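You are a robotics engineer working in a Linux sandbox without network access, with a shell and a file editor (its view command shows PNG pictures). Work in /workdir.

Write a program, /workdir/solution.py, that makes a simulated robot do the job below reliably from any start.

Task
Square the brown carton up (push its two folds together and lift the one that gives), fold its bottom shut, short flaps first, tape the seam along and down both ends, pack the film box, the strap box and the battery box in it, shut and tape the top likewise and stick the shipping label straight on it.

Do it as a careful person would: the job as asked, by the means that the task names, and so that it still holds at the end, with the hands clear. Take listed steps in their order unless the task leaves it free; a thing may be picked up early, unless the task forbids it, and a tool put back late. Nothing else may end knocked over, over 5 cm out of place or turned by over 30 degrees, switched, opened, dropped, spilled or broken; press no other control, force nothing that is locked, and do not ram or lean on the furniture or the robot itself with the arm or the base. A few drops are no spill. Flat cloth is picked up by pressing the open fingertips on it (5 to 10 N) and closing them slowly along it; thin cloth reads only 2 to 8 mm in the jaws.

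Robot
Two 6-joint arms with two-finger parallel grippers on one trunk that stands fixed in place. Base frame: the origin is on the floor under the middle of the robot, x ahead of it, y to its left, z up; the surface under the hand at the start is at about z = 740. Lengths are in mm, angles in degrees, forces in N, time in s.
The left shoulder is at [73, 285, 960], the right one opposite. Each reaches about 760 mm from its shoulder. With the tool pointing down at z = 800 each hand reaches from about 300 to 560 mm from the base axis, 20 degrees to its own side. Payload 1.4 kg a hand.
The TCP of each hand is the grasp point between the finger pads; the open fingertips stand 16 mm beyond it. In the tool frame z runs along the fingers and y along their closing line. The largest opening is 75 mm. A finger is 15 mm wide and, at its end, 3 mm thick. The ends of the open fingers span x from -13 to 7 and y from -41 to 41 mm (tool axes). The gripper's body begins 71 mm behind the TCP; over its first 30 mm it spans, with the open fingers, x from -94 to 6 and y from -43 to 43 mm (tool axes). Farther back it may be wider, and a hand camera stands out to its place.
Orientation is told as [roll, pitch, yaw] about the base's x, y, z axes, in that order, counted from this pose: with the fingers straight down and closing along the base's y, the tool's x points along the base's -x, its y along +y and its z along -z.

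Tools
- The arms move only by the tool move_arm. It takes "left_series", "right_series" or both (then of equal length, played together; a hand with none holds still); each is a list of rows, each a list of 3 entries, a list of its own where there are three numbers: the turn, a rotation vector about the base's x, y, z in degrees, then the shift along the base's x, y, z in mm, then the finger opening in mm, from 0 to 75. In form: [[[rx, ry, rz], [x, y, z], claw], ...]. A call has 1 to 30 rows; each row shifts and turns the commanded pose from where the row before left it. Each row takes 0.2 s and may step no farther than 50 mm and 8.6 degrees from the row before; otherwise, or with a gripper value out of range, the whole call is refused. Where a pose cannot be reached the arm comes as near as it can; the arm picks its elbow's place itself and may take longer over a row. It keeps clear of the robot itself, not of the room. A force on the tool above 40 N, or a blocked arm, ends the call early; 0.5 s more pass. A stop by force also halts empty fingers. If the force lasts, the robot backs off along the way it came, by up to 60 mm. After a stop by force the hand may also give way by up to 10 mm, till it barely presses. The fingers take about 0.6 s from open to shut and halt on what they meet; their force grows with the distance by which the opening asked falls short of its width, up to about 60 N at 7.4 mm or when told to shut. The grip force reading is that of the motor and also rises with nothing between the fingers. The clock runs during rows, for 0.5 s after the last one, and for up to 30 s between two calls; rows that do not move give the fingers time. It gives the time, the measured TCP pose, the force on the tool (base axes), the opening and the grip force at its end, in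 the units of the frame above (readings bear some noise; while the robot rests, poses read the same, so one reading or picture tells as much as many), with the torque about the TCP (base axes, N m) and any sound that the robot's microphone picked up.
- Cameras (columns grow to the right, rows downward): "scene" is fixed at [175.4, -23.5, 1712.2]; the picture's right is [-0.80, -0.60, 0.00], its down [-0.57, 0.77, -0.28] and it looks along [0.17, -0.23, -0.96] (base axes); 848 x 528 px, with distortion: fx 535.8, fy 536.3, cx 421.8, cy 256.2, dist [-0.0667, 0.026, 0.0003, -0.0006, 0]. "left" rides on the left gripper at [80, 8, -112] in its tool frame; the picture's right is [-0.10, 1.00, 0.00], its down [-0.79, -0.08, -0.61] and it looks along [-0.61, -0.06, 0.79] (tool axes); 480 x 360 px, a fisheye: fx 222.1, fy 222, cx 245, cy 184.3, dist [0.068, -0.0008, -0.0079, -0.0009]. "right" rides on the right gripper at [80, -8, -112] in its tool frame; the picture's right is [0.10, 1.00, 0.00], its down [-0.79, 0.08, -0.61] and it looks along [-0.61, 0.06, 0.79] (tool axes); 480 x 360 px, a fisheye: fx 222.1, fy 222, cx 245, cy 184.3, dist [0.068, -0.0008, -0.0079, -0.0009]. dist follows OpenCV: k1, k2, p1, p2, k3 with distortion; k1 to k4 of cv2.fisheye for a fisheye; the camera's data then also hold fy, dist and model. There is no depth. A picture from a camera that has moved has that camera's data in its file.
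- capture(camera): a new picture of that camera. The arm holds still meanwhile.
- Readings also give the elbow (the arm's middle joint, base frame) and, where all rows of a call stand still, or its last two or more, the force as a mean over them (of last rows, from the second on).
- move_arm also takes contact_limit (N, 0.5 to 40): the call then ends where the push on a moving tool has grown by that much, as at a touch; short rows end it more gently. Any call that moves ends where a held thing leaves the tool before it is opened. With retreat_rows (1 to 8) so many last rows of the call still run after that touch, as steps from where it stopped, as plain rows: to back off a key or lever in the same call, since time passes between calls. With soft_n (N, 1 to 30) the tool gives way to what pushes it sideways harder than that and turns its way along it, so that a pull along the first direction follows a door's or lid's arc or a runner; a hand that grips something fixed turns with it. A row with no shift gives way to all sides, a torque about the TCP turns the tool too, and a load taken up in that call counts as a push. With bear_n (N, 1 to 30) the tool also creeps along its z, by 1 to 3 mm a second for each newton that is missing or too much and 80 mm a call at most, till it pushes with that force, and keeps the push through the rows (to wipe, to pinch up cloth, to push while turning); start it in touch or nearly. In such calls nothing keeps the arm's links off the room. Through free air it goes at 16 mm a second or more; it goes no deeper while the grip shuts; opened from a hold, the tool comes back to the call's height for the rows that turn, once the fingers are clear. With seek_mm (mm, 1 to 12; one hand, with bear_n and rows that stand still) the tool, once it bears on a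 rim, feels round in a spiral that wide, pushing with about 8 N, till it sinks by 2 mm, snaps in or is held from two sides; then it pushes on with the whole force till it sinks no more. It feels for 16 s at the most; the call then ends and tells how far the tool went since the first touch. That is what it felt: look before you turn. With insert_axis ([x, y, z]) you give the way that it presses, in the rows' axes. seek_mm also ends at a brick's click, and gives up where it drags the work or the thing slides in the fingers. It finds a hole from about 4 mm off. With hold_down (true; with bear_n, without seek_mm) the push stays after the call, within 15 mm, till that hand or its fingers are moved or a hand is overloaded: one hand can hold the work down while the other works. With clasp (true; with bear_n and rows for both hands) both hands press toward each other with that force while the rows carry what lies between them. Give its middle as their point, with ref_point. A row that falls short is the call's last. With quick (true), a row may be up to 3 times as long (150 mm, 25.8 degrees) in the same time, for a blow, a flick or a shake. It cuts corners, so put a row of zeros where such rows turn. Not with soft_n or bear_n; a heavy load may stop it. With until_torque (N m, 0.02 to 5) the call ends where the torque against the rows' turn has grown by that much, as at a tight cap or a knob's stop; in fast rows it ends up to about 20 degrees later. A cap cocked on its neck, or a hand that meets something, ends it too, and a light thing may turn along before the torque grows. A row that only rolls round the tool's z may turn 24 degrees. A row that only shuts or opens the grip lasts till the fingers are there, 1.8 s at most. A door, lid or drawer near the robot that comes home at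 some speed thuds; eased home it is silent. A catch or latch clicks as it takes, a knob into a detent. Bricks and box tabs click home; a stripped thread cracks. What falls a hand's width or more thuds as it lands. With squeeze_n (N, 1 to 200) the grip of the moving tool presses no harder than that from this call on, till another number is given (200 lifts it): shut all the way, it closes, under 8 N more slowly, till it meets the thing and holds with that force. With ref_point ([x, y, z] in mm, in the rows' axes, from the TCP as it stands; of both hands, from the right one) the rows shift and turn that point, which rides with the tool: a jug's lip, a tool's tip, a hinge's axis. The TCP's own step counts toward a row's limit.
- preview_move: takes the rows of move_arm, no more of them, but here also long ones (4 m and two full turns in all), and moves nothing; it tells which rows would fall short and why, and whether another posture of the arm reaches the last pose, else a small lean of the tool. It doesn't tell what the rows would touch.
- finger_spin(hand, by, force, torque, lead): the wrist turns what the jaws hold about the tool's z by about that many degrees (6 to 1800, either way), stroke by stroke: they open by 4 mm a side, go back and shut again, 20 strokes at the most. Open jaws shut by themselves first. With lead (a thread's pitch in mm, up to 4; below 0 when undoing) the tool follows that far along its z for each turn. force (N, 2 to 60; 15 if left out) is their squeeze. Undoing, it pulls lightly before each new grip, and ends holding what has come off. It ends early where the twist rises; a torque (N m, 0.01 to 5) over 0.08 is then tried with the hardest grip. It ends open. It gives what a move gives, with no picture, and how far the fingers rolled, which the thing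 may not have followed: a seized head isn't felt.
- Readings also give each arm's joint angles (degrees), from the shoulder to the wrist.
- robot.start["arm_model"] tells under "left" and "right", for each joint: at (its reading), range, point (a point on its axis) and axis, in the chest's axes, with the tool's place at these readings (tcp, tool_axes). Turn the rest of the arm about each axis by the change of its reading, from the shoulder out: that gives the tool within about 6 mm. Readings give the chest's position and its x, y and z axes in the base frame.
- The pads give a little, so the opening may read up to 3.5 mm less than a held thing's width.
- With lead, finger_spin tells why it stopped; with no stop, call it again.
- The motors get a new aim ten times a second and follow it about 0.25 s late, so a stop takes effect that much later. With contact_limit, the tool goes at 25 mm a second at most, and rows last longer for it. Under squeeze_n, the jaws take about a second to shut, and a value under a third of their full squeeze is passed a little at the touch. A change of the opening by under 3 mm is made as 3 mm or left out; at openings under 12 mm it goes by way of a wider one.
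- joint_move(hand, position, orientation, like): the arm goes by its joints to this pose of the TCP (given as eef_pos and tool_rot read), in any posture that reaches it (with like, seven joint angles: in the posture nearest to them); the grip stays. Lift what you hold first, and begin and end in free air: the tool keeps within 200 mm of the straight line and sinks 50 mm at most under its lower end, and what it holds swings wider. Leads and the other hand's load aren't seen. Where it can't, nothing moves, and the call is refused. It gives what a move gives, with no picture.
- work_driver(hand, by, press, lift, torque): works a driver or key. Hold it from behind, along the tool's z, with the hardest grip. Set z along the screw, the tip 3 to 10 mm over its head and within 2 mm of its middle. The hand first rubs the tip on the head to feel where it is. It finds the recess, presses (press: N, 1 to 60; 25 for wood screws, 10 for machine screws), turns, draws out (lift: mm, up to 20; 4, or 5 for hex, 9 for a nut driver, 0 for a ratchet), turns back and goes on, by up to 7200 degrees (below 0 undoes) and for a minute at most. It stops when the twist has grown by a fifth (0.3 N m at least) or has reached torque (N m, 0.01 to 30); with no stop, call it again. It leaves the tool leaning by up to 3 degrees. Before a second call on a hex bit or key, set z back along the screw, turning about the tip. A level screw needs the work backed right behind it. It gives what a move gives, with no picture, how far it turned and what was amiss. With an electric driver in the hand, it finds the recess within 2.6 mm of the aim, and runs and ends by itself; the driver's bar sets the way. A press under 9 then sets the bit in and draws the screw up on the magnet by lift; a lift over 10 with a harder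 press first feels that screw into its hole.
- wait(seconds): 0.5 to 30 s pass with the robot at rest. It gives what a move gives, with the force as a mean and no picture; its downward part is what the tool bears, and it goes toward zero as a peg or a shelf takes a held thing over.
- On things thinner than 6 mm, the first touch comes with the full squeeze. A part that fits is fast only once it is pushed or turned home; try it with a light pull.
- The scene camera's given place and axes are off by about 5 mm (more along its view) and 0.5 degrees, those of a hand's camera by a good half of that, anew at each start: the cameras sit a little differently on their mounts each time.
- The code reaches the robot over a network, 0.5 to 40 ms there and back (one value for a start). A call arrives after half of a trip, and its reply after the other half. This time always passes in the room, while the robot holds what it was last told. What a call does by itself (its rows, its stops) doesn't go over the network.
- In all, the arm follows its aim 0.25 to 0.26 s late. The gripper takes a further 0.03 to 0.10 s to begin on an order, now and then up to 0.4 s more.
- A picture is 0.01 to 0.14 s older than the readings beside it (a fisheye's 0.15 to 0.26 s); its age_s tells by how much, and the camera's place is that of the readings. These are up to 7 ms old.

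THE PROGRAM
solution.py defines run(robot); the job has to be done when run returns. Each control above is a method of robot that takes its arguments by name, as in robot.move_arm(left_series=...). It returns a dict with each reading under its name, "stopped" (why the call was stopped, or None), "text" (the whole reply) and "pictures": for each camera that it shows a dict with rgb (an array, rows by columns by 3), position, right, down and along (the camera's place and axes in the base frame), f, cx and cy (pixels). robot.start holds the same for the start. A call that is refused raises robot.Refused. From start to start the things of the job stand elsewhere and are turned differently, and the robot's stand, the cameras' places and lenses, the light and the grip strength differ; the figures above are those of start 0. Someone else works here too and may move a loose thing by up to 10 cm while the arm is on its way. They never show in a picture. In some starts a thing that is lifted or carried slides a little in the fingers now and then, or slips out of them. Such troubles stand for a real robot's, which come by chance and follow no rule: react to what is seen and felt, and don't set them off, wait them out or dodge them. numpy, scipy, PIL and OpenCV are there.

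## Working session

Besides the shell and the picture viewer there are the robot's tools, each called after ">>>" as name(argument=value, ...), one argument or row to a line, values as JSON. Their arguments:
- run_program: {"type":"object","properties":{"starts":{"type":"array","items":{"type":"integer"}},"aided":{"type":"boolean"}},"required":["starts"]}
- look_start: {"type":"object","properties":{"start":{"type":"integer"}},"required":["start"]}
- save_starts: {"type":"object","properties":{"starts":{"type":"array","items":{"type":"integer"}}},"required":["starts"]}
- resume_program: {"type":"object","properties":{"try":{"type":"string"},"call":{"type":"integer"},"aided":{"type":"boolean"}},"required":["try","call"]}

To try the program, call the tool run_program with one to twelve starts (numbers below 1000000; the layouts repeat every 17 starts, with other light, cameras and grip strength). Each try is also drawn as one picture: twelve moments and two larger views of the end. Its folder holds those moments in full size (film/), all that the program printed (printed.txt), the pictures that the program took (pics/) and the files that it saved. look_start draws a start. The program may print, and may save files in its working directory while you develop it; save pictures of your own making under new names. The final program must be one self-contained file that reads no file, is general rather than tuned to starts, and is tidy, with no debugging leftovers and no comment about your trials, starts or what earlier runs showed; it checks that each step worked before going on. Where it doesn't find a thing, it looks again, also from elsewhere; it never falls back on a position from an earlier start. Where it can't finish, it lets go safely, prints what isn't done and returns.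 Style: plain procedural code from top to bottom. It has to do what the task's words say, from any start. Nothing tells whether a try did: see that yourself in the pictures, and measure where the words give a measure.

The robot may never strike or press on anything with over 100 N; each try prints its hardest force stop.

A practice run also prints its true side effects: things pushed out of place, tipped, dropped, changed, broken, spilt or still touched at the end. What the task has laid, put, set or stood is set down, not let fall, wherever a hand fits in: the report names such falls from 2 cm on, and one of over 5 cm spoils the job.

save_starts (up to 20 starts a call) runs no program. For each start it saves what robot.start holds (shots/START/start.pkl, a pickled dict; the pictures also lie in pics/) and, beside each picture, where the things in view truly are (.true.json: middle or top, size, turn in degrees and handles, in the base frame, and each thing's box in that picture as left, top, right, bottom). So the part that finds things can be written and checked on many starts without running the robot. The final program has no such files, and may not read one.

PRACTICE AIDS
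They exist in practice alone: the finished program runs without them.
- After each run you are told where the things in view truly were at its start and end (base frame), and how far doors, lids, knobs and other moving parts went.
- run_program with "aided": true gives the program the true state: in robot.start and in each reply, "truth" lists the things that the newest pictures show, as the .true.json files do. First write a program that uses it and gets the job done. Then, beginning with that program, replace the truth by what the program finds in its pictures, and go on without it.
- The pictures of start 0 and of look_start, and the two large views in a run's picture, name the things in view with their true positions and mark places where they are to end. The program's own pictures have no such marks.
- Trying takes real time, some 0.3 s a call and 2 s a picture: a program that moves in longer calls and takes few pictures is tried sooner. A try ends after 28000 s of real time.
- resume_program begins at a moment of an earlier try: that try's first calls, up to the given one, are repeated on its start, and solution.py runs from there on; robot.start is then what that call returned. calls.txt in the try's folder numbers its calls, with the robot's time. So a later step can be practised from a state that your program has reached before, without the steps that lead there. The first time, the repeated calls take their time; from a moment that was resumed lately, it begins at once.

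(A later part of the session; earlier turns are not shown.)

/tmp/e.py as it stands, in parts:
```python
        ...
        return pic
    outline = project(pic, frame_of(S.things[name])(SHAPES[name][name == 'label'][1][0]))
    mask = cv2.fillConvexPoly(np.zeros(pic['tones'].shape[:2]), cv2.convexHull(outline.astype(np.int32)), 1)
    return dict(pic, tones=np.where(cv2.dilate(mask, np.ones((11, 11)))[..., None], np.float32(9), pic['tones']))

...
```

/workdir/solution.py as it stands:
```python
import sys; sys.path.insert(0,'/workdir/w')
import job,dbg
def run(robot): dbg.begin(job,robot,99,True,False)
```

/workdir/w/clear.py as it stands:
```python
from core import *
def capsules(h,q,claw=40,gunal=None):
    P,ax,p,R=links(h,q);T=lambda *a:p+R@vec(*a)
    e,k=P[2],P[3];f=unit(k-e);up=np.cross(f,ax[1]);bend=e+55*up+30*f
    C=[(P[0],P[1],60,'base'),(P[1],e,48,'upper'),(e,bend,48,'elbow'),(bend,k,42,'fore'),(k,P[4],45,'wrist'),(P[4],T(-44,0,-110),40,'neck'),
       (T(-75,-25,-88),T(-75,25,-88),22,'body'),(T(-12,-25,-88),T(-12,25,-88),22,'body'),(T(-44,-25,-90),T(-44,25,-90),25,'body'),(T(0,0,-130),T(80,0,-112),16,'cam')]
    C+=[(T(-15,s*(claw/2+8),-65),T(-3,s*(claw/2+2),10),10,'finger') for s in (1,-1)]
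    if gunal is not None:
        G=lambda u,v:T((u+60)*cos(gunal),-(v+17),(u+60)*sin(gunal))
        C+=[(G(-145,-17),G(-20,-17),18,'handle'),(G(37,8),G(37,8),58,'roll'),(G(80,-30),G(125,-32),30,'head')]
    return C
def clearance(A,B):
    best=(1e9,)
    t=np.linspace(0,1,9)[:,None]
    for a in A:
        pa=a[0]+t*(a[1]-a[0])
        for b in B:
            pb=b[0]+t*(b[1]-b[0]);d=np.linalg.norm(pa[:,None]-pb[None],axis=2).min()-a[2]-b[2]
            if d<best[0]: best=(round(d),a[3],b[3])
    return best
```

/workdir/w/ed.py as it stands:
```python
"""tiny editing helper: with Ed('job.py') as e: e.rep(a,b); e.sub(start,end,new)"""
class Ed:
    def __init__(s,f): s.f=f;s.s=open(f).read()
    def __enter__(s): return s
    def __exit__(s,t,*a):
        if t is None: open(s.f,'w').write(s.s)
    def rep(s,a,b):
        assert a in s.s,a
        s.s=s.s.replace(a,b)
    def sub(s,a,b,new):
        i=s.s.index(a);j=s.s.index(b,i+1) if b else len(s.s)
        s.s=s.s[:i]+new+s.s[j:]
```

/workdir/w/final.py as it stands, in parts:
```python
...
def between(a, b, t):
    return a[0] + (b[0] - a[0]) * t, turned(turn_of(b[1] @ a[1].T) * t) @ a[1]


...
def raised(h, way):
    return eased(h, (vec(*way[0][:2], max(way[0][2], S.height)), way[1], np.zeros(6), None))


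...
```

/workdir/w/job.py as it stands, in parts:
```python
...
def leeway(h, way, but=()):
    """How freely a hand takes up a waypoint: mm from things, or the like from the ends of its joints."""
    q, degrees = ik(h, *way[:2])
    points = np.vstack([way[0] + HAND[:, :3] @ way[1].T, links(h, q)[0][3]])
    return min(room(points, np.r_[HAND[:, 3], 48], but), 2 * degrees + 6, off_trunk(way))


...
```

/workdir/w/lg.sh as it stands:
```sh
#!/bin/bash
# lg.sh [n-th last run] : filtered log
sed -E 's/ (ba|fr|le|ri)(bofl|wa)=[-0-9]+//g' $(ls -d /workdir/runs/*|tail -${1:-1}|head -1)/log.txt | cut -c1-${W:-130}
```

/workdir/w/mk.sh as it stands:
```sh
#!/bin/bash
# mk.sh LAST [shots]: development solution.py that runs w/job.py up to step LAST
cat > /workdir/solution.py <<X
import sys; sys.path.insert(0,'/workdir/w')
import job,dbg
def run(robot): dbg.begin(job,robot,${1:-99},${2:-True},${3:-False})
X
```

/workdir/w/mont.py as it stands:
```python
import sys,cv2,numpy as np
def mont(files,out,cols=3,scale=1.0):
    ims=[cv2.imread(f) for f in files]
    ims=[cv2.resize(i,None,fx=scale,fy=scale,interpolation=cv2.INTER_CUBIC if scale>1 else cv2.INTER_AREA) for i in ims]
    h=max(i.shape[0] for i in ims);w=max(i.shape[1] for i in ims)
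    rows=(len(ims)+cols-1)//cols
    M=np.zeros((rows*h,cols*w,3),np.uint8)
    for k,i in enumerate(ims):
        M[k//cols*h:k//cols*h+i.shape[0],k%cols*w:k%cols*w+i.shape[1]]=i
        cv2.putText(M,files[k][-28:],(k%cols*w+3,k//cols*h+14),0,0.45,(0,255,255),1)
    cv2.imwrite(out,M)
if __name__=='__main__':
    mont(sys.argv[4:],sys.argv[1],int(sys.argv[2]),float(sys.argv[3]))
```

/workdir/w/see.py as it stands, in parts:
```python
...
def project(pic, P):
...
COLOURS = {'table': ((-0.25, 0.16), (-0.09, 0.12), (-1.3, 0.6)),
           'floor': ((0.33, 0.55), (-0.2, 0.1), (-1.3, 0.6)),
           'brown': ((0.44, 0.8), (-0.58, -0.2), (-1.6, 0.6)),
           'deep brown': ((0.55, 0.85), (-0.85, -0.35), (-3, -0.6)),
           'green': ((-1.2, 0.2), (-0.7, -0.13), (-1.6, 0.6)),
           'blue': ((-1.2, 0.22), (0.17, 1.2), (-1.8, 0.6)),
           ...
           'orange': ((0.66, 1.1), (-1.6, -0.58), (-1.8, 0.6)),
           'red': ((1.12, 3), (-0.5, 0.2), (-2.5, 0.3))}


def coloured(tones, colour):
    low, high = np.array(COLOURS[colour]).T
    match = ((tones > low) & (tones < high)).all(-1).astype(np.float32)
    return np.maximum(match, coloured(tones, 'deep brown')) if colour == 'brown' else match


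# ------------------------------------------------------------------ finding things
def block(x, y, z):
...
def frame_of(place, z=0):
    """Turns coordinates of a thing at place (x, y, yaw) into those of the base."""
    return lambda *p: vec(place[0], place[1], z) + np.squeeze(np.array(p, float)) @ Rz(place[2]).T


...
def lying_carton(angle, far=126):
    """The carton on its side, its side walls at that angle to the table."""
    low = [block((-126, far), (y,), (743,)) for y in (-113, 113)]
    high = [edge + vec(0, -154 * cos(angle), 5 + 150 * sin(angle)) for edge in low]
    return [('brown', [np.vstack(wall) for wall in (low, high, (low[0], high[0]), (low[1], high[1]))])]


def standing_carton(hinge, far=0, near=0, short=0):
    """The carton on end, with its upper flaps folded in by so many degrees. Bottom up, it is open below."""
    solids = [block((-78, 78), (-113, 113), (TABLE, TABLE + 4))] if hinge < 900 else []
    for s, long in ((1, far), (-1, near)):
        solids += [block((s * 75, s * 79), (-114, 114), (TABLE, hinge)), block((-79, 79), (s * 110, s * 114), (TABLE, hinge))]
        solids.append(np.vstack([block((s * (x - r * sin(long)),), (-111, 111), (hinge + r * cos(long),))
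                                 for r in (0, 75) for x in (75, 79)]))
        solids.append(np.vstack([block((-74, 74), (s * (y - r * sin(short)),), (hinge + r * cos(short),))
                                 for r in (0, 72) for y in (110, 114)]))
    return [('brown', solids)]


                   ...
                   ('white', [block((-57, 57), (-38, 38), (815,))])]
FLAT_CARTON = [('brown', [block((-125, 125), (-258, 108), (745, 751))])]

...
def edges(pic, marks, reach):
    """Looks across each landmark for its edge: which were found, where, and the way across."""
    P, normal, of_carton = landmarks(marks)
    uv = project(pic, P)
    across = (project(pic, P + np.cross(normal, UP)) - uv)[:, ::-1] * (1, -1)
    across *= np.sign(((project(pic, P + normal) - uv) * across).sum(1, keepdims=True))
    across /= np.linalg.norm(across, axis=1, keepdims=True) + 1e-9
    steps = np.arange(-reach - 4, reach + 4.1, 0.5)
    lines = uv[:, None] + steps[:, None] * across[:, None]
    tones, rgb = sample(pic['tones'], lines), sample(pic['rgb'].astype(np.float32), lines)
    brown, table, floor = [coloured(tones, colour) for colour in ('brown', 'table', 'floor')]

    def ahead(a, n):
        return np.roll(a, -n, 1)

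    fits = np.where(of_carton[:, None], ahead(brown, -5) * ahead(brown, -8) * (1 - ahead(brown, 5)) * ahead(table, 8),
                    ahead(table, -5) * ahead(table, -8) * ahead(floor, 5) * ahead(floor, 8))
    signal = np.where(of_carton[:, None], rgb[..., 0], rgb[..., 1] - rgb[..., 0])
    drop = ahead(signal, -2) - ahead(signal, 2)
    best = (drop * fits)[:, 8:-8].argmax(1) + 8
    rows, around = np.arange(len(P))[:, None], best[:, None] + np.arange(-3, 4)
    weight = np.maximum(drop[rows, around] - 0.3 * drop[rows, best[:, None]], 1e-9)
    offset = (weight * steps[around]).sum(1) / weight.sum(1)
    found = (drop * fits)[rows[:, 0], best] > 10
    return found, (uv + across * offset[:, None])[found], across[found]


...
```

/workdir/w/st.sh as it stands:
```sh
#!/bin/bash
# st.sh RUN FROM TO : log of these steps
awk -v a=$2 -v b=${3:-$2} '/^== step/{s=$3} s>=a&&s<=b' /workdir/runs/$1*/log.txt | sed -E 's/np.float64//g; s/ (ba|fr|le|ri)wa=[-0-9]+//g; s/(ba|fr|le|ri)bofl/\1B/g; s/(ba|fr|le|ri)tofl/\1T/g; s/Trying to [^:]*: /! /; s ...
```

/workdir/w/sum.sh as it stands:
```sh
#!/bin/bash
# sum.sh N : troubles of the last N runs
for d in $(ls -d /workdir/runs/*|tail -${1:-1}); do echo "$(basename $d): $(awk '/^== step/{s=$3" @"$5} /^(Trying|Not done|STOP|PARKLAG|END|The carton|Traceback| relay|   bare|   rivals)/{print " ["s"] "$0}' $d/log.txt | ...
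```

```bash
cd /workdir/w; python3 - <<'X'
s=open('/tmp/e.py').read()
a=s.index("    outline = project(pic, frame_of(S.things[name])");b=s.index("    return dict(pic, tones=np.where")
s=s[:a]+'''    mask = np.zeros(pic['tones'].shape[:2])
    for solid in chain(*[solids for colour, solids in SHAPES[name]]):
        cv2.fillConvexPoly(mask, cv2.convexHull(project(pic, frame_of(S.things[name])(solid)).astype(np.int32)), 1)
'''+s[b:]
open('/tmp/e.py','w').write(s)
X
PYTHONPATH=. python3 /tmp/e.py; cat > dry4.sh <<'X'
#!/bin/bash
# dry4.sh "a b" "c d": two dry runs side by side
sed 's#/tmp/dry#/tmp/dry2#g' dry.py > dry2.py
python3 dry.py $1 > /tmp/d1.txt 2>&1 & python3 dry2.py $2 > /tmp/d2.txt 2>&1; wait; cat /tmp/d1.txt /tmp/d2.txt
X
chmod +x dry4.sh; G=40 N=9 ./dry4.sh "0 12 1" "9 15 13"
```

```text
Traceback (most recent call last):
  File "/workdir/w/dry.py", line 55, in <module>
    try: dbg.begin(job,Robot(K))
         ~~~~~~~~~^^^^^^^^^^^^^^
  File "/workdir/w/dbg.py", line 26, in begin
    try: job.run(Counted(robot))
         ~~~~~~~^^^^^^^^^^^^^^^^
  File "/workdir/w/job.py", line 968, in run
    step(*arguments)
    ~~~~^^^^^^^^^^^^
  File "/workdir/w/job.py", line 796, in pack
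    (merit, turn, how), name = max((packing_grip(name, S.things[name]), name) for name in names)
                               ~~~^^^^^^^^^^^^^^^^^^^^^^^^^^^^^^^^^^^^^^^^^^^^^^^^^^^^^^^^^^^^^^
  File "/workdir/w/job.py", line 796, in <genexpr>
    (merit, turn, how), name = max((packing_grip(name, S.things[name]), name) for name in names)
                                    ~~~~~~~~~~~~^^^^^^^^^^^^^^^^^^^^^^
  File "/workdir/w/job.py", line 699, in packing_grip
    return max((min(access('right', name, place + (0, 0, turn), 0, off, roll), 30) - abs(roll) / 3, turn, (0, off, roll))
  File "/workdir/w/job.py", line 699, in <genexpr>
    return max((min(access('right', name, place + (0, 0, turn), 0, off, roll), 30) - abs(roll) / 3, turn, (0, off, roll))
                    ~~~~~~^^^^^^^^^^^^^^^^^^^^^^^^^^^^^^^^^^^^^^^^^^^^^^^^^^^
  File "/workdir/w/job.py", line 693, in access
    return min(least, *[leeway(h, between(low, raised(h, low), t), (name,)) for t in (0, 0.25, 0.5)])
                        ~~~~~~^^^^^^^^^^^^^^^^^^^^^^^^^^^^^^^^^^^^^^^^^^^^^
  File "/workdir/w/job.py", line 215, in leeway
    balls = hand_balls(75 if way[3] is None else way[3])
                             ~~~^^^
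IndexError: tuple index out of range
Traceback (most recent call last):
  File "/workdir/w/dry2.py", line 55, in <module>
    try: dbg.begin(job,Robot(K))
         ~~~~~~~~~^^^^^^^^^^^^^^
  File "/workdir/w/dbg.py", line 26, in begin
    try: job.run(Counted(robot))
         ~~~~~~~^^^^^^^^^^^^^^^^
  File "/workdir/w/job.py", line 968, in run
    step(*arguments)
    ~~~~^^^^^^^^^^^^
  File "/workdir/w/job.py", line 799, in pack
    merit, h, turn, how, goal = relay(name)
                                ~~~~~^^^^^^
  File "/workdir/w/job.py", line 709, in relay
    spots = [(packing_grip(name, p)[0], p) for p in spots if room(frame_of(p, TABLE)(outline), but=(name,)) > 22]
              ~~~~~~~~~~~~^^^^^^^^^
  File "/workdir/w/job.py", line 699, in packing_grip
    return max((min(access('right', name, place + (0, 0, turn), 0, off, roll), 30) - abs(roll) / 3, turn, (0, off, roll))
  File "/workdir/w/job.py", line 699, in <genexpr>
    return max((min(access('right', name, place + (0, 0, turn), 0, off, roll), 30) - abs(roll) / 3, turn, (0, off, roll))
                    ~~~~~~^^^^^^^^^^^^^^^^^^^^^^^^^^^^^^^^^^^^^^^^^^^^^^^^^^^
  File "/workdir/w/job.py", line 693, in access
    return min(least, *[leeway(h, between(low, raised(h, low), t), (name,)) for t in (0, 0.25, 0.5)])
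                        ~~~~~~^^^^^^^^^^^^^^^^^^^^^^^^^^^^^^^^^^^^^^^^^^^^^
  File "/workdir/w/job.py", line 215, in leeway
    balls = hand_balls(75 if way[3] is None else way[3])
                             ~~~^^^
IndexError: tuple index out of range
```

```bash
cd /workdir/w; python3 - <<'X'
from ed import Ed
with Ed('job.py') as e: e.rep("leeway(h, between(low, raised(h, low), t), (name,))","leeway(h, at(*between(low, raised(h, low), t)), (name,))")
X
G=40 N=9 ./dry4.sh "0 12 1" "9 15 13"
```

```text
0 squaring place [ 420. -270.    0.] work place [ 400. -270.    0.] label (90, 22) 11 
     GAP 3 stand_up:342r -20 trunk/-244,999
12 squaring place [ 445. -290.    5.] work place [ 420. -290.    0.] label (-90, 15) 12
1 squaring place [ 445. -290.    0.] work place [ 420. -260.    0.] label (-90, 15) 12
9 squaring place [ 420. -130.    0.] work place [ 400. -180.    0.] label (90, 38) 7 
     GAP 3 stand_up:342r -24 trunk/-107,995
15 squaring place [ 445. -150.    0.] work place [ 450. -180.    0.] label (-90, 15) 12
13 squaring place [ 445. -270.    0.] work place [ 400. -260.    0.] label (90, 15) 12 
     26 left [462. -75. 938.] [  31.   31.  109.  -15.   37. -119.]
```

```bash
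cd /workdir/w; ./mk.sh 10 True True
```

```text
(no output)
```

>>> resume_program(
  try="092_start35",
  call=119,
  aided=true,
)

```text
start 35: the program ran to its end; ended at 658 s after 176 calls; force stops 0; side effects: none; picture: runs/093_start35/film.png
truly, at the start (base frame, mm): brown carton middle [489.0, -273.0, 742.0], turned -110.0 degrees; film box middle [607.0, -103.0, 759.0], turned -176.0 degrees; brown carton inside top [447.0, -258.0, 818.0], turned -110.0 degrees; strap box middle [463.0, -73.0, 760.0], turned 5.0 degrees; battery box middle [518.0, 119.0, 755.0], turned 5.0 degrees; shipping label middle [705.0, 29.0, 815.0], turned -98.0 degrees; brown carton front bottom flap middle [406.0, -243.0, 742.0], turned to 0.0 degrees (shut 90.0, open 0.0); brown carton left bottom flap middle [421.0, -211.0, 748.0], turned to 0.0 degrees (shut 90.0, open 0.0); brown carton back bottom flap middle [355.0, -384.0, 751.0], turned to 0.0 degrees (shut 90.0, open 0.0); brown carton right bottom flap middle [347.0, -418.0, 744.0], turned to -0.0 degrees (shut 90.0, open 0.0); brown carton left wall middle [501.0, -240.0, 748.0], turned to 2.0 degrees (shut 90.0, open 0.0); brown carton back wall middle [439.0, -414.0, 751.0], turned to 178.0 degrees (shut 90.0, open 0.0); brown carton left top flap middle [581.0, -269.0, 748.0], turned to 0.0 degrees (shut 90.0, open 0.0); brown carton front top flap middle [573.0, -303.0, 742.0], turned to 0.0 degrees (shut 90.0, open 0.0); brown carton back top flap middle [522.0, -444.0, 751.0], turned to 0.0 degrees (shut 90.0, open 0.0)
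truly, at the end (base frame, mm): brown carton middle [498.0, -271.0, 866.0], turned 94.0 degrees; film box middle [607.0, -103.0, 759.0], turned -176.0 degrees; brown carton inside top [421.0, -276.0, 911.0], turned 94.0 degrees; strap box middle [461.0, -69.0, 760.0], turned 3.0 degrees; battery box middle [518.0, 119.0, 755.0], turned 5.0 degrees; shipping label middle [705.0, 29.0, 815.0], turned -98.0 degrees
truly, parts that move: brown carton front bottom flap turns from 90 (shut) to 0 (open) degrees: 0 at the start, -0.3 to 90.3 on the way, 90.2 at the end; brown carton left bottom flap turns from 90 (shut) to 0 (open) degrees: 0 at the start, 0 to 157.2 on the way, 91.2 at the end; brown carton back bottom flap turns from 90 (shut) to 0 (open) degrees: 0 at the start, -18.1 to 89.6 on the way, 89.2 at the end; brown carton right bottom flap turns from 90 (shut) to 0 (open) degrees: -0 at the start, -1 to 159.2 on the way, 92.4 at the end; brown carton left wall turns from 90 (shut) to 0 (open) degrees: 2 at the start, 2 to 135 on the way, 87.4 at the end; brown carton back wall turns from 90 (shut) to 0 (open) degrees: 178 at the start, 45 to 178 on the way, 92.6 at the end; brown carton left top flap turns from 90 (shut) to 0 (open) degrees: 0 at the start, 0 to 0 on the way, 0 at the end; brown carton front top flap turns from 90 (shut) to 0 (open) degrees: 0 at the start, 0 to 5.2 on the way, 1.4 at the end
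```

```bash
cd /workdir/w; W=150 ./lg.sh | grep -v "see " | sed -E 's/ (ba|fr|le|ri)(tofl)=[-0-9]+//g'; grep -E "arc|short|down|hold" $(ls -d /workdir/runs/*|tail -1)/log.txt | sed -E 's/ (ba|fr|le|ri)(wa|tofl)=[-0-9]+//g'
```

```text
== step 4 call 119 t 246.8
 l tip[404 -169 881] err[1 -8 11][-3 -1 0] F[-8 9 1] w74.6
 r tip[398 -375 870] err[-4 3 0][1 1 0] F[0 -1 6] w74.9
    arc  [334 -271 866] -91.0 90
 l tip[402 -170 874] err[-1 -1 -2][0 -1 1] F[0 -1 1] w20.2
 r tip[391 -372 871] err[-8 0 -4][-1 2 -1] F[4 -2 0] w19.5
    short  [332 -273 867] -92.0 90
== step 5 call 131 t 273.3
 l tip[430 -185 922] err[1 2 -2][0 0 1] F[2 0 7] w2.7
    down  [330 -272 867] -89.0 90
== step 6 call 150 t 313.7
 l tip[376 -175 926] err[0 0 2][0 -1 0] F[-4 2 8] w2.6
    down  [328 -267 868] -83.0 90
== step 7 call 169 t 353.4
 r tip[464 -691 754] err[-3 -3 0][-1 0 -1] F[-4 3 4] w21.8
 l tip[402 -188 926] err[5 -10 4][-2 -2 -1] F[2 -1 11] w62.2
    hold  [328 -263 866] -83.0 90
 roller [5 -97 19] [-2 -1 8] 21.8 1 left [2 -6 -2] 37
 roller [1 42 19] [1 -3 3] 21.8 4 left [1 -6 -3] 21
    taped  [328 -263 866] -83.0 90
heard ['heard: rip', 'heard: rip, rip, rip', 'heard: snap']
   bare 0.022 0.032
 roller [-2 -122 -37] [4 -11 -3] 21.8 1 left [0 -2 2] 54
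 roller [0 -124 -24] [0 -7 -9] 21.8 2 left [0 -2 2] 48
 roller [2 -124 -5] [1 -7 -8] 21.8 3 left [1 -2 3] 47
 roller [3 -109 26] [4 -4 -1] 21.8 3 left [1 0 -3] 23
 roller [2 -104 20] [-2 -2 8] 21.8 4 left [0 1 -4] 39
 roller [1 44 20] [1 -3 4] 21.8 7 left [0 1 -4] 22
    taped  [327 -265 866] -81.0 90
heard ['heard: rip', 'heard: rip', 'heard: rip', 'heard: rip', 'heard: rip, rip, rip', 'heard: snap']
== step 8 call 214 t 457.0
 l tip[517 -193 887] err[-1 -1 2][0 0 -1] F[-12 10 -1] w0.0
 r tip[340 -354 884] err[-2 2 0][0 -1 0] F[4 -3 1] w0.0
    spun  [406 -198 866] 179.0 90
== step 9 call 242 t 524.2
 l tip[483 -155 884] err[-1 1 0][0 0 -1] F[-9 7 -1] w0.0
 r tip[373 -392 881] err[-3 -1 -3][-1 0 0] F[5 -2 1] w0.0
    spun  [499 -276 866] 92.0 90
== step 10 call 263 t 574.9
 r tip[462 -692 753] err[-4 -1 0][-1 0 0] F[-5 4 4] w21.8
 roller [-3 -121 -38] [3 -12 -2] 21.8 1 left [1 -1 4] 52
 roller [0 -122 -23] [0 -8 -8] 21.8 2 left [1 -1 4] 46
 roller [1 -122 -7] [-1 -7 -8] 21.8 3 left [2 -1 3] 46
 roller [4 -106 27] [3 -4 -1] 21.8 3 left [2 1 -2] 24
 roller [3 -105 21] [-2 -2 9] 21.8 4 left [2 2 -2] 41
 roller [1 46 21] [-1 -3 3] 21.8 7 left [2 2 -3] 21
    taped  [498 -271 866] 94.0 90
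heard ['heard: rip', 'heard: rip', 'heard: rip', 'heard: rip', 'heard: rip, rip, rip', 'heard: snap']
== step 11 call 292 t 646.0
END t 658.1 calls 295
    arc  lebofl=119 ribofl=133 [334 -271 866] -91.0 90
    short  lebofl=157 ribofl=159 [332 -273 867] -92.0 90
    down  babofl=81 lebofl=91 ribofl=93 [330 -272 867] -89.0 90
    down  babofl=47 frbofl=78 lebofl=91 ribofl=93 [328 -267 868] -83.0 90
    hold  babofl=80 frbofl=84 lebofl=91 ribofl=92 [328 -263 866] -83.0 90
```

```bash
cd /workdir/w; N=30 W=150 X='roller|heard| tip|gun' ./st.sh 093 4 10; d=$(ls -d /workdir/runs/093*); python3 mont.py a.png 4 0.8 $d/s0[3-9]* $d/s1[0-4]*
```

```text
== step 4 call 119 t 246.8
  scene [409 -270 0] q0.82 standing  [334 -270 866] -91.0 90
    arc  frT=1 leB=119 riB=133 [334 -271 866] -91.0 90
    short  frT=1 leB=157 riB=159 [332 -273 867] -92.0 90
== step 5 call 131 t 273.3
  scene [407 -271 0] q0.80 standing  [331 -272 866] -91.0 90
    down  baB=81 frT=2 leB=91 riB=93 [330 -272 867] -89.0 90
== step 6 call 150 t 313.7
  scene [406 -256 6] q0.79 standing  [329 -263 866] -85.0 90
    down  baB=47 frB=78 leB=91 riB=93 [328 -267 868] -83.0 90
== step 7 call 169 t 353.4
  scene [405 -253 6] q0.82 standing  [328 -261 866] -84.0 90
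    hold  baB=80 baT=1 frB=84 leB=91 riB=92 [328 -263 866] -83.0 90
    taped  baB=89 baT=1 frB=90 leB=91 riB=92 [328 -263 866] -83.0 90
   bare 0.022 0.032
    taped  baB=89 baT=1 frB=90 leB=91 riB=92 [327 -265 866] -81.0 90
== step 8 call 214 t 457.0
  scene [402 -253 9] q0.66 standing  [328 -264 866] -81.0 90
  right [405 -249 6] q0.71 standing  baB=89 baT=2 frB=90 leB=91 riB=92 [328 -264 866] -81.0 90
    spun  baB=89 frB=90 leB=91 riB=92 [406 -198 866] 179.0 90
  scene [398 -272 -90] q0.69 standing  [406 -198 866] 179.0 90
  right [398 -272 -90] q0.69 standing  baB=89 frB=90 leB=91 riB=92 [406 -198 866] 179.0 90
  left [398 -272 -90] q0.69 standing  frB=90 riB=92 [406 -198 866] 179.0 90
== step 9 call 242 t 524.2
  scene [398 -272 -91] q0.68 standing  [406 -198 866] 179.0 90
  right [398 -272 -91] q0.68 standing  baB=89 frB=90 leB=91 riB=92 [406 -198 866] 179.0 90
  left [398 -272 -91] q0.68 standing  frB=90 riB=92 [406 -198 866] 179.0 90
    spun  baB=89 frB=90 leB=91 riB=92 [499 -276 866] 92.0 90
  scene [421 -271 -178] q0.71 standing  [499 -276 866] 92.0 90
== step 10 call 263 t 574.9
```

View /workdir/w/a.png

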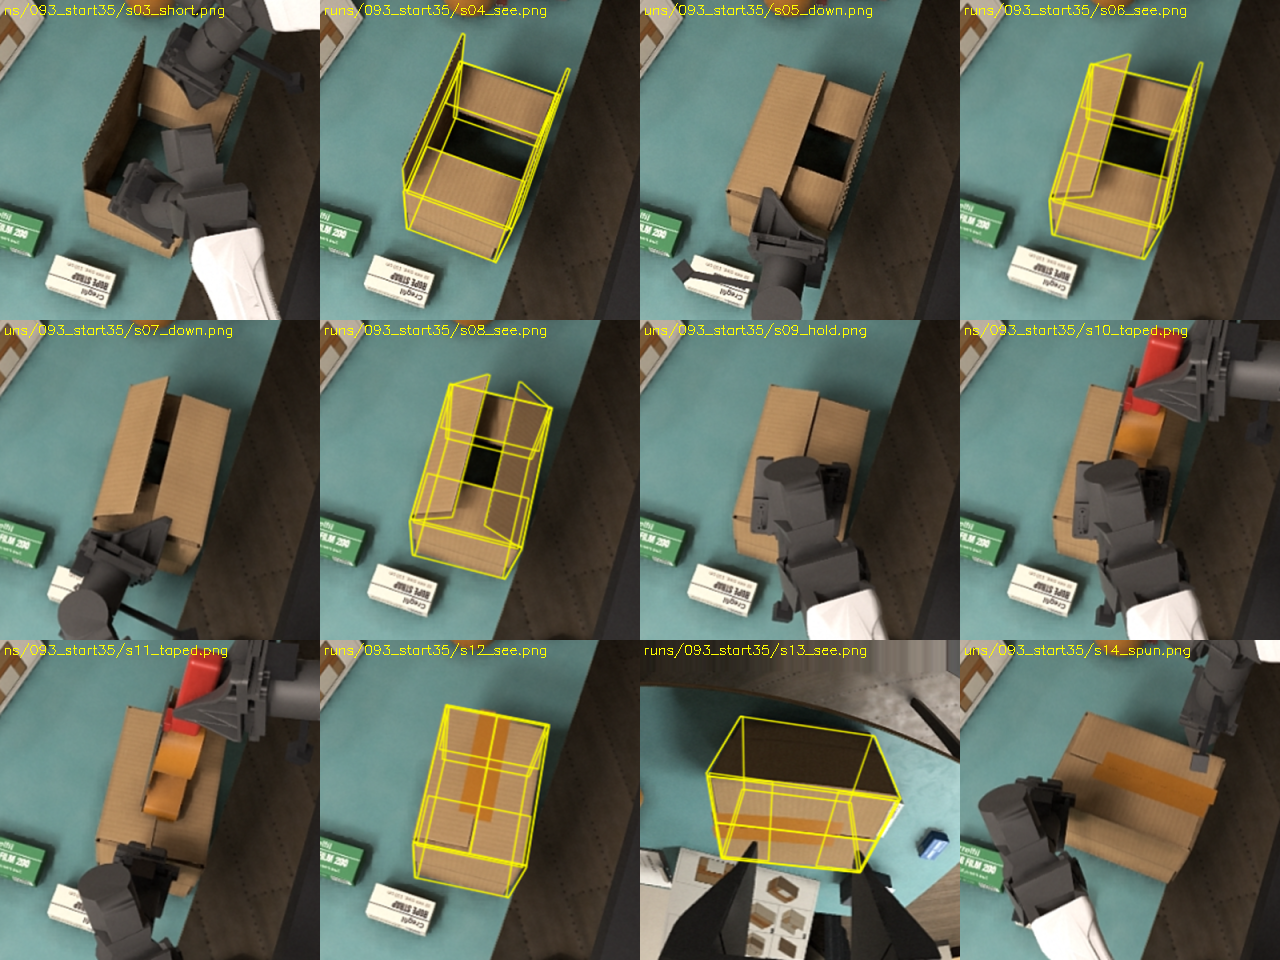

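```bash
cd /workdir/w; python3 - <<'X'
from ed import Ed
with Ed('see.py') as e:
    e.sub("def coloured(","# ------------------------------------------------------------------ finding things",'''BLENDS = {'card': ('brown', 'deep brown'), 'taped card': ('brown', 'deep brown', 'orange')}


def coloured(tones, colour):
    ranges = [np.array(COLOURS[name]).T for name in BLENDS.get(colour, (colour,))]
    return np.any([((tones > low) & (tones < high)).all(-1) for low, high in ranges], axis=0).astype(np.float32)


''')
    e.rep("'red': ((1.12, 3), (-0.5, 0.2), (-2.5, 0.3))}\n\n\n","'red': ((1.12, 3), (-0.5, 0.2), (-2.5, 0.3))}\n")
    e.rep("return [('brown', [np.vstack(wall)","return [('taped card', [np.vstack(wall)")
    e.rep("return [('brown', solids)]","return [('taped card', solids)]")
    e.rep("FLAT_CARTON = [('brown',","FLAT_CARTON = [('card',")
    e.rep("for colour in ('brown', 'table', 'floor')]","for colour in ('card', 'table', 'floor')]")
X
python3 vs.py 093 2>&1 | tail -12; ./mk.sh 99 True False
```

```text
35: 4[-1 2 0]83 5[0 2 0]81 6[0 1 0]79 7[1 -1 0]82 8[-1 -2 1]84 9[-7 2 0]85 10[-1 8 0]91
mean [-1.3  1.7  0.3] sd [2.4 3.  0.4] max [7.  8.  0.9]
```

>>> run_program(
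  starts=[51,52,53,54,55],
  aided=true,
)

```text
start 51: the program ran to its end; ended at 1043 s after 494 calls; force stops 0; side effects: none; picture: runs/094_start51/film.png
truly, at the start (base frame, mm): brown carton middle [317.0, -256.0, 742.0], turned -66.0 degrees; film box middle [485.0, -88.0, 759.0], turned 177.0 degrees; brown carton inside top [276.0, -274.0, 818.0], turned -66.0 degrees; strap box middle [314.0, -70.0, 760.0], turned 33.0 degrees; battery box middle [304.0, 76.0, 755.0], turned 45.0 degrees; shipping label middle [493.0, 83.0, 815.0], turned -116.0 degrees; brown carton back bottom flap middle [298.0, -429.0, 751.0], turned to 0.0 degrees (shut 90.0, open 0.0); brown carton back wall middle [379.0, -392.0, 751.0], turned to 178.0 degrees (shut 90.0, open 0.0); brown carton front bottom flap middle [236.0, -293.0, 742.0], turned to 0.0 degrees (shut 90.0, open 0.0); brown carton left bottom flap middle [225.0, -259.0, 748.0], turned to 0.0 degrees (shut 90.0, open 0.0); brown carton left wall middle [302.0, -224.0, 748.0], turned to 2.0 degrees (shut 90.0, open 0.0); brown carton back top flap middle [460.0, -355.0, 751.0], turned to 0.0 degrees (shut 90.0, open 0.0); brown carton front top flap middle [398.0, -219.0, 742.0], turned to 0.0 degrees (shut 90.0, open 0.0); brown carton left top flap middle [380.0, -189.0, 748.0], turned to 0.0 degrees (shut 90.0, open 0.0); red tape gun middle [364.0, -666.0, 769.0], turned 10.0 degrees; label feeder middle [516.0, 72.0, 777.0], turned -116.0 degrees
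truly, at the end (base frame, mm): brown carton middle [285.0, -275.0, 792.0], turned 88.0 degrees; film box middle [392.0, -283.0, 767.0], turned -92.0 degrees; brown carton inside top [362.0, -277.0, 748.0], turned 88.0 degrees; strap box middle [322.0, -263.0, 767.0], turned 83.0 degrees; battery box middle [304.0, 76.0, 755.0], turned 45.0 degrees; shipping label middle [493.0, 83.0, 815.0], turned -116.0 degrees; brown carton left top flap middle [358.0, -385.0, 878.0], turned to 0.2 degrees (shut 90.0, open 0.0); brown carton front top flap middle [285.0, -275.0, 881.0], turned to 0.4 degrees (shut 90.0, open 0.0)
truly, parts that move: brown carton back bottom flap turns from 90 (shut) to 0 (open) degrees: 0 at the start, -21 to 90.1 on the way, 89.7 at the end; brown carton back wall turns from 90 (shut) to 0 (open) degrees: 178 at the start, 45 to 178 on the way, 92.6 at the end; brown carton front bottom flap turns from 90 (shut) to 0 (open) degrees: 0 at the start, 0 to 90.4 on the way, 90.1 at the end; brown carton left bottom flap turns from 90 (shut) to 0 (open) degrees: 0 at the start, 0 to 158.1 on the way, 89.8 at the end; brown carton left wall turns from 90 (shut) to 0 (open) degrees: 2 at the start, 2 to 135 on the way, 87.4 at the end; brown carton back top flap turns from 90 (shut) to 0 (open) degrees: 0 at the start, -1.1 to 4.4 on the way, -1.1 at the end; brown carton front top flap turns from 90 (shut) to 0 (open) degrees: 0 at the start, 0 to 5.1 on the way, 0.4 at the end; brown carton left top flap turns from 90 (shut) to 0 (open) degrees: 0 at the start, 0 to 0.2 on the way, 0.2 at the end

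start 52: the program ran to its end; ended at 639 s after 294 calls; force stops 0; side effects: none; picture: runs/094_start52/film.png
truly, at the start (base frame, mm): brown carton middle [489.0, -273.0, 742.0], turned -110.0 degrees; film box middle [607.0, -103.0, 759.0], turned -176.0 degrees; brown carton inside top [447.0, -258.0, 818.0], turned -110.0 degrees; strap box middle [463.0, -73.0, 760.0], turned 5.0 degrees; battery box middle [518.0, 119.0, 755.0], turned 5.0 degrees; shipping label middle [705.0, 29.0, 815.0], turned -98.0 degrees; brown carton front bottom flap middle [406.0, -243.0, 742.0], turned to 0.0 degrees (shut 90.0, open 0.0); brown carton back bottom flap middle [355.0, -384.0, 751.0], turned to 0.0 degrees (shut 90.0, open 0.0); brown carton left bottom flap middle [421.0, -211.0, 748.0], turned to 0.0 degrees (shut 90.0, open 0.0); brown carton right bottom flap middle [347.0, -418.0, 744.0], turned to -0.0 degrees (shut 90.0, open 0.0); brown carton back wall middle [439.0, -414.0, 751.0], turned to 178.0 degrees (shut 90.0, open 0.0); brown carton left wall middle [501.0, -240.0, 748.0], turned to 2.0 degrees (shut 90.0, open 0.0); brown carton front top flap middle [573.0, -303.0, 742.0], turned to 0.0 degrees (shut 90.0, open 0.0); brown carton left top flap middle [581.0, -269.0, 748.0], turned to 0.0 degrees (shut 90.0, open 0.0); brown carton back top flap middle [522.0, -444.0, 751.0], turned to 0.0 degrees (shut 90.0, open 0.0)
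truly, at the end (base frame, mm): brown carton middle [489.0, -253.0, 866.0], turned 90.0 degrees; film box middle [608.0, -102.0, 759.0], turned -177.0 degrees; brown carton inside top [412.0, -254.0, 911.0], turned 90.0 degrees; strap box middle [459.0, -67.0, 760.0], turned -2.0 degrees; battery box middle [518.0, 119.0, 755.0], turned 5.0 degrees; shipping label middle [705.0, 29.0, 815.0], turned -98.0 degrees
truly, parts that move: brown carton front bottom flap turns from 90 (shut) to 0 (open) degrees: 0 at the start, 0 to 90.4 on the way, 90.3 at the end; brown carton back bottom flap turns from 90 (shut) to 0 (open) degrees: 0 at the start, -19.7 to 89.8 on the way, 89.6 at the end; brown carton left bottom flap turns from 90 (shut) to 0 (open) degrees: 0 at the start, 0 to 158.1 on the way, 91.9 at the end; brown carton right bottom flap turns from 90 (shut) to 0 (open) degrees: -0 at the start, -0.1 to 161.1 on the way, 93.9 at the end; brown carton back wall turns from 90 (shut) to 0 (open) degrees: 178 at the start, 45 to 178 on the way, 92.6 at the end; brown carton left wall turns from 90 (shut) to 0 (open) degrees: 2 at the start, 2 to 135 on the way, 87.4 at the end; brown carton front top flap turns from 90 (shut) to 0 (open) degrees: 0 at the start, 0 to 1.6 on the way, 0.5 at the end; brown carton left top flap turns from 90 (shut) to 0 (open) degrees: 0 at the start, 0 to 0.3 on the way, 0.3 at the end

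start 53: the program crashed; ended at 196 s after 116 calls; force stops 0; side effects: none; picture: runs/094_start53/film.png
truly, at the start (base frame, mm): brown carton middle [450.0, -255.0, 742.0], turned -90.0 degrees; film box middle [575.0, -94.0, 759.0], turned 159.0 degrees; brown carton inside top [405.0, -255.0, 818.0], turned -90.0 degrees; strap box middle [371.0, -16.0, 760.0], turned -1.0 degrees; battery box middle [455.0, 103.0, 755.0], turned -18.0 degrees; shipping label middle [555.0, 50.0, 815.0], turned -90.0 degrees; brown carton left bottom flap middle [365.0, -220.0, 748.0], turned to 0.0 degrees (shut 90.0, open 0.0); brown carton front bottom flap middle [361.0, -255.0, 742.0], turned to 0.0 degrees (shut 90.0, open 0.0); brown carton left wall middle [450.0, -220.0, 748.0], turned to 2.0 degrees (shut 90.0, open 0.0); brown carton back bottom flap middle [361.0, -405.0, 751.0], turned to 0.0 degrees (shut 90.0, open 0.0); brown carton left top flap middle [535.0, -220.0, 748.0], turned to 0.0 degrees (shut 90.0, open 0.0); brown carton back wall middle [450.0, -405.0, 751.0], turned to 178.0 degrees (shut 90.0, open 0.0); brown carton front top flap middle [539.0, -255.0, 742.0], turned to 0.0 degrees (shut 90.0, open 0.0); brown carton back top flap middle [539.0, -405.0, 751.0], turned to 0.0 degrees (shut 90.0, open 0.0); label feeder middle [581.0, 50.0, 777.0], turned -90.0 degrees
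truly, at the end (base frame, mm): film box middle [575.0, -94.0, 759.0], turned 159.0 degrees; brown carton inside top [405.0, -255.0, 818.0], turned -90.0 degrees; strap box middle [371.0, -16.0, 760.0], turned -1.0 degrees; battery box middle [455.0, 103.0, 755.0], turned -18.0 degrees; shipping label middle [555.0, 50.0, 815.0], turned -90.0 degrees
truly, parts that move: brown carton left bottom flap turns from 90 (shut) to 0 (open) degrees: 0 at the start, 0 to 0 on the way, 0 at the end; brown carton front bottom flap turns from 90 (shut) to 0 (open) degrees: 0 at the start, 0 to 0 on the way, 0 at the end; brown carton left wall turns from 90 (shut) to 0 (open) degrees: 2 at the start, 2 to 2 on the way, 2 at the end; brown carton back bottom flap turns from 90 (shut) to 0 (open) degrees: 0 at the start, 0 to 0 on the way, 0 at the end; brown carton left top flap turns from 90 (shut) to 0 (open) degrees: 0 at the start, 0 to 0 on the way, 0 at the end; brown carton back wall turns from 90 (shut) to 0 (open) degrees: 178 at the start, 178 to 178 on the way, 178 at the end; brown carton front top flap turns from 90 (shut) to 0 (open) degrees: 0 at the start, 0 to 0 on the way, 0 at the end; brown carton back top flap turns from 90 (shut) to 0 (open) degrees: 0 at the start, 0 to 0 on the way, 0 at the end
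Traceback (most recent call last):
  File "solution.py", line 3, in run
    def run(robot): dbg.begin(job,robot,99,True,False)
                    ~~~~~~~~~^^^^^^^^^^^^^^^^^^^^^^^^^
  File "/workdir/w/dbg.py", line 26, in begin
    try: job.run(Counted(robot))
         ~~~~~~~^^^^^^^^^^^^^^^^
  File "/workdir/w/job.py", line 968, in run
    step(*arguments)
    ~~~~^^^^^^^^^^^^
  File "/workdir/w/job.py", line 180, in survey
    marks, disagreement = calibrate(pics, np.r_[before, table_edges(pics[0])])
                                                        ~~~~~~~~~~~^^^^^^^^^
  File "/workdir/w/see.py", line 280, in table_edges
    return np.r_[np.percentile(P[:, 0], (0.2, 99.8)), np.percentile(P[:, 1], (0.2, 99.8))]
                 ~~~~~~~~~~~~~^^^^^^^^^^^^^^^^^^^^^^
IndexError: index -1 is out of bounds for axis 0 with size 0

start 54: the program ran to its end; ended at 1433 s after 657 calls; force stops 0; side effects: none; picture: runs/094_start54/film.png
truly, at the start (base frame, mm): brown carton middle [458.0, -169.0, 742.0], turned -97.0 degrees; film box middle [540.0, 37.0, 759.0], turned -99.0 degrees; brown carton inside top [413.0, -163.0, 818.0], turned -97.0 degrees; strap box middle [375.0, 62.0, 760.0], turned 147.0 degrees; battery box middle [533.0, 206.0, 755.0], turned 91.0 degrees; shipping label middle [653.0, 169.0, 815.0], turned -125.0 degrees; brown carton front bottom flap middle [369.0, -157.0, 742.0], turned to 0.0 degrees (shut 90.0, open 0.0); brown carton left bottom flap middle [378.0, -123.0, 748.0], turned to 0.0 degrees (shut 90.0, open 0.0); brown carton back bottom flap middle [350.0, -306.0, 751.0], turned to 0.0 degrees (shut 90.0, open 0.0); brown carton left wall middle [462.0, -134.0, 748.0], turned to 2.0 degrees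 (shut 90.0, open 0.0); brown carton back wall middle [439.0, -317.0, 751.0], turned to 178.0 degrees (shut 90.0, open 0.0); brown carton left top flap middle [546.0, -144.0, 748.0], turned to 0.0 degrees (shut 90.0, open 0.0); brown carton front top flap middle [546.0, -180.0, 742.0], turned to 0.0 degrees (shut 90.0, open 0.0); brown carton back top flap middle [527.0, -328.0, 751.0], turned to 0.0 degrees (shut 90.0, open 0.0); carton leaflet middle [760.0, -244.0, 873.0], turned -94.0 degrees
truly, at the end (base frame, mm): brown carton middle [493.0, -184.0, 792.0], turned -87.0 degrees; shipping label middle [451.0, -178.0, 845.0], turned -173.0 degrees
truly, parts that move: brown carton front bottom flap turns from 90 (shut) to 0 (open) degrees: 0 at the start, 0 to 90.3 on the way, 90 at the end; brown carton left bottom flap turns from 90 (shut) to 0 (open) degrees: 0 at the start, 0 to 155.7 on the way, 89.7 at the end; brown carton back bottom flap turns from 90 (shut) to 0 (open) degrees: 0 at the start, -9.7 to 90.3 on the way, 90 at the end; brown carton left wall turns from 90 (shut) to 0 (open) degrees: 2 at the start, 2 to 135 on the way, 88.9 at the end; brown carton back wall turns from 90 (shut) to 0 (open) degrees: 178 at the start, 45 to 178 on the way, 91.1 at the end; brown carton left top flap turns from 90 (shut) to 0 (open) degrees: 0 at the start, 0 to 134.4 on the way, 89.8 at the end; brown carton front top flap turns from 90 (shut) to 0 (open) degrees: 0 at the start, 0 to 90.3 on the way, 90.1 at the end; brown carton back top flap turns from 90 (shut) to 0 (open) degrees: 0 at the start, -1 to 90.1 on the way, 89.7 at the end

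start 55: the program ran to its end; ended at 1514 s after 680 calls; force stops 0; side effects: none; picture: runs/094_start55/film.png
truly, at the start (base frame, mm): film box middle [505.0, 111.0, 759.0], turned 12.0 degrees; brown carton inside top [385.0, -95.0, 818.0], turned -87.0 degrees; strap box middle [359.0, 144.0, 760.0], turned 35.0 degrees; battery box middle [299.0, 252.0, 755.0], turned -76.0 degrees; shipping label middle [504.0, 303.0, 815.0], turned -73.0 degrees; brown carton left bottom flap middle [343.0, -62.0, 748.0], turned to 0.0 degrees (shut 90.0, open 0.0); brown carton front bottom flap middle [340.0, -97.0, 742.0], turned to 0.0 degrees (shut 90.0, open 0.0); brown carton back bottom flap middle [349.0, -247.0, 751.0], turned to 0.0 degrees (shut 90.0, open 0.0); brown carton left wall middle [427.0, -57.0, 748.0], turned to 2.0 degrees (shut 90.0, open 0.0); brown carton back wall middle [437.0, -242.0, 751.0], turned to 178.0 degrees (shut 90.0, open 0.0); label feeder middle [528.0, 310.0, 777.0], turned -73.0 degrees; brown carton left top flap middle [512.0, -53.0, 748.0], turned to 0.0 degrees (shut 90.0, open 0.0); brown carton front top flap middle [518.0, -87.0, 742.0], turned to 0.0 degrees (shut 90.0, open 0.0); brown carton back top flap middle [526.0, -237.0, 751.0], turned to 0.0 degrees (shut 90.0, open 0.0)
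truly, at the end (base frame, mm): brown carton middle [491.0, -180.0, 792.0], turned -88.0 degrees; shipping label middle [446.0, -178.0, 845.0], turned -177.0 degrees
truly, parts that move: brown carton left bottom flap turns from 90 (shut) to 0 (open) degrees: 0 at the start, 0 to 156.3 on the way, 89.7 at the end; brown carton front bottom flap turns from 90 (shut) to 0 (open) degrees: 0 at the start, -1.5 to 90.3 on the way, 90 at the end; brown carton back bottom flap turns from 90 (shut) to 0 (open) degrees: 0 at the start, -20 to 90.3 on the way, 90 at the end; brown carton left wall turns from 90 (shut) to 0 (open) degrees: 2 at the start, 2 to 135 on the way, 89 at the end; brown carton back wall turns from 90 (shut) to 0 (open) degrees: 178 at the start, 45 to 178 on the way, 91 at the end; brown carton left top flap turns from 90 (shut) to 0 (open) degrees: 0 at the start, 0 to 134.4 on the way, 89.9 at the end; brown carton front top flap turns from 90 (shut) to 0 (open) degrees: 0 at the start, -0.4 to 90.3 on the way, 90.2 at the end; brown carton back top flap turns from 90 (shut) to 0 (open) degrees: 0 at the start, -1.3 to 90 on the way, 89.7 at the end
```

```bash
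cd /workdir/w; sed -i 's/|   rivals//' sum.sh; ./sum.sh 5
```

```text
094_start51:  [2 @53] STOP row 6 (right hand): blocked
 [12 @298] ! it has fallen back.
 [13 @342] STOP ["right hand out of reach, approached as far as the arm can: row 1 (row 1: the arm can't take 
 [13 @342] ! an arm was stopped on its way.
      4  [14 @404] ! the strap box has moved.
 [14 @404] Not done: pack the second long box; pack the battery box; slide the carton to where it can be shut;
 [14 @404] END t 1042.5 calls 494
094_start52:  [7 @158]    bare 0.025 0.027
 [10 @231] ! the roller has missed the top.
 [10 @231] ! the tape gun has been moved.
 [10 @231] ! the tape gun is not in the fingers.
 [10 @231] ! the tape gun has been moved.
 [10 @231] Not done: tape the other end of the bottom; lay the carton on its side; set it upright; pack the fi
 [10 @231] END t 639.4 calls 294
094_start53:  [0 @0] ! the carton has moved.
 [0 @0] END t 195.9 calls 116
094_start54:  [3 @89] STOP row 2 (right hand): the held thing left the tool
 [7 @158]    bare 0.03 0.023
 [14 @324]  relay film box 24 left 0 (15, 0, -10) [453.  60. 150.]
 [15 @367]  relay battery box 23 left 180 (15, 0, 0) [423.  90. 180.]
 [20 @473]    bare 0.021 0.026
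 [27 @623] The carton is packed, taped and labelled.
 [27 @623] END t 1432.8 calls 657
094_start55:  [13 @310]  relay strap box 25 left 180 (15, 0, 0) [360. 150. 150.]
 [14 @350]  relay film box 24 left 180 (30, 0, 0) [450.  60. 150.]
 [15 @392]  relay battery box 24 left 0 (0, 0, 0) [300. 180. 120.]
 [20 @497]    bare 0.015 0.022
 [27 @646] The carton is packed, taped and labelled.
 [27 @646] END t 1513.6 calls 680
```

```bash
cd /workdir/w; d=$(ls -d /workdir/runs/094_start53*); head -12 $d/log.txt | cut -c1-130; ls $d/pics | grep -c png; ls $d/pics | grep scene.png | tr '\n' ' '; python3 mont.py a.png 2 0.7 $(ls $d/pics/*scene.png | head -2) $(ls $d/pics/*left.png | sed -n 2p) $(ls $d/pics/*right.png | sed -n 2p)
```

```text
== step 0 call 0 t 0.0
  see carton right [437 -247 0] q0.85 0  bawa=178 lewa=2 [450 -255 742] -90.0 0
  see carton scene [180 -610 -30] q0.50 0  [450 -255 742] -90.0 0
  see carton right [442 -245 1] q0.87 0  bawa=178 lewa=2
Trying to calibrate the cameras: the carton has moved.
  see carton scene [178 -589 -29] q0.49 0 
  see carton right [441 -245 1] q0.87 0  bawa=178 lewa=2
  see carton scene [181 -589 -29] q0.49 0  [450 -255 742] -90.0 0
  see carton right [440 -243 1] q0.87 0  bawa=178 lewa=2
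END t 195.9 calls 116
33
000_scene.png 003_scene.png 009_scene.png 068_scene.png 074_scene.png 080_scene.png 136_scene.png 
```

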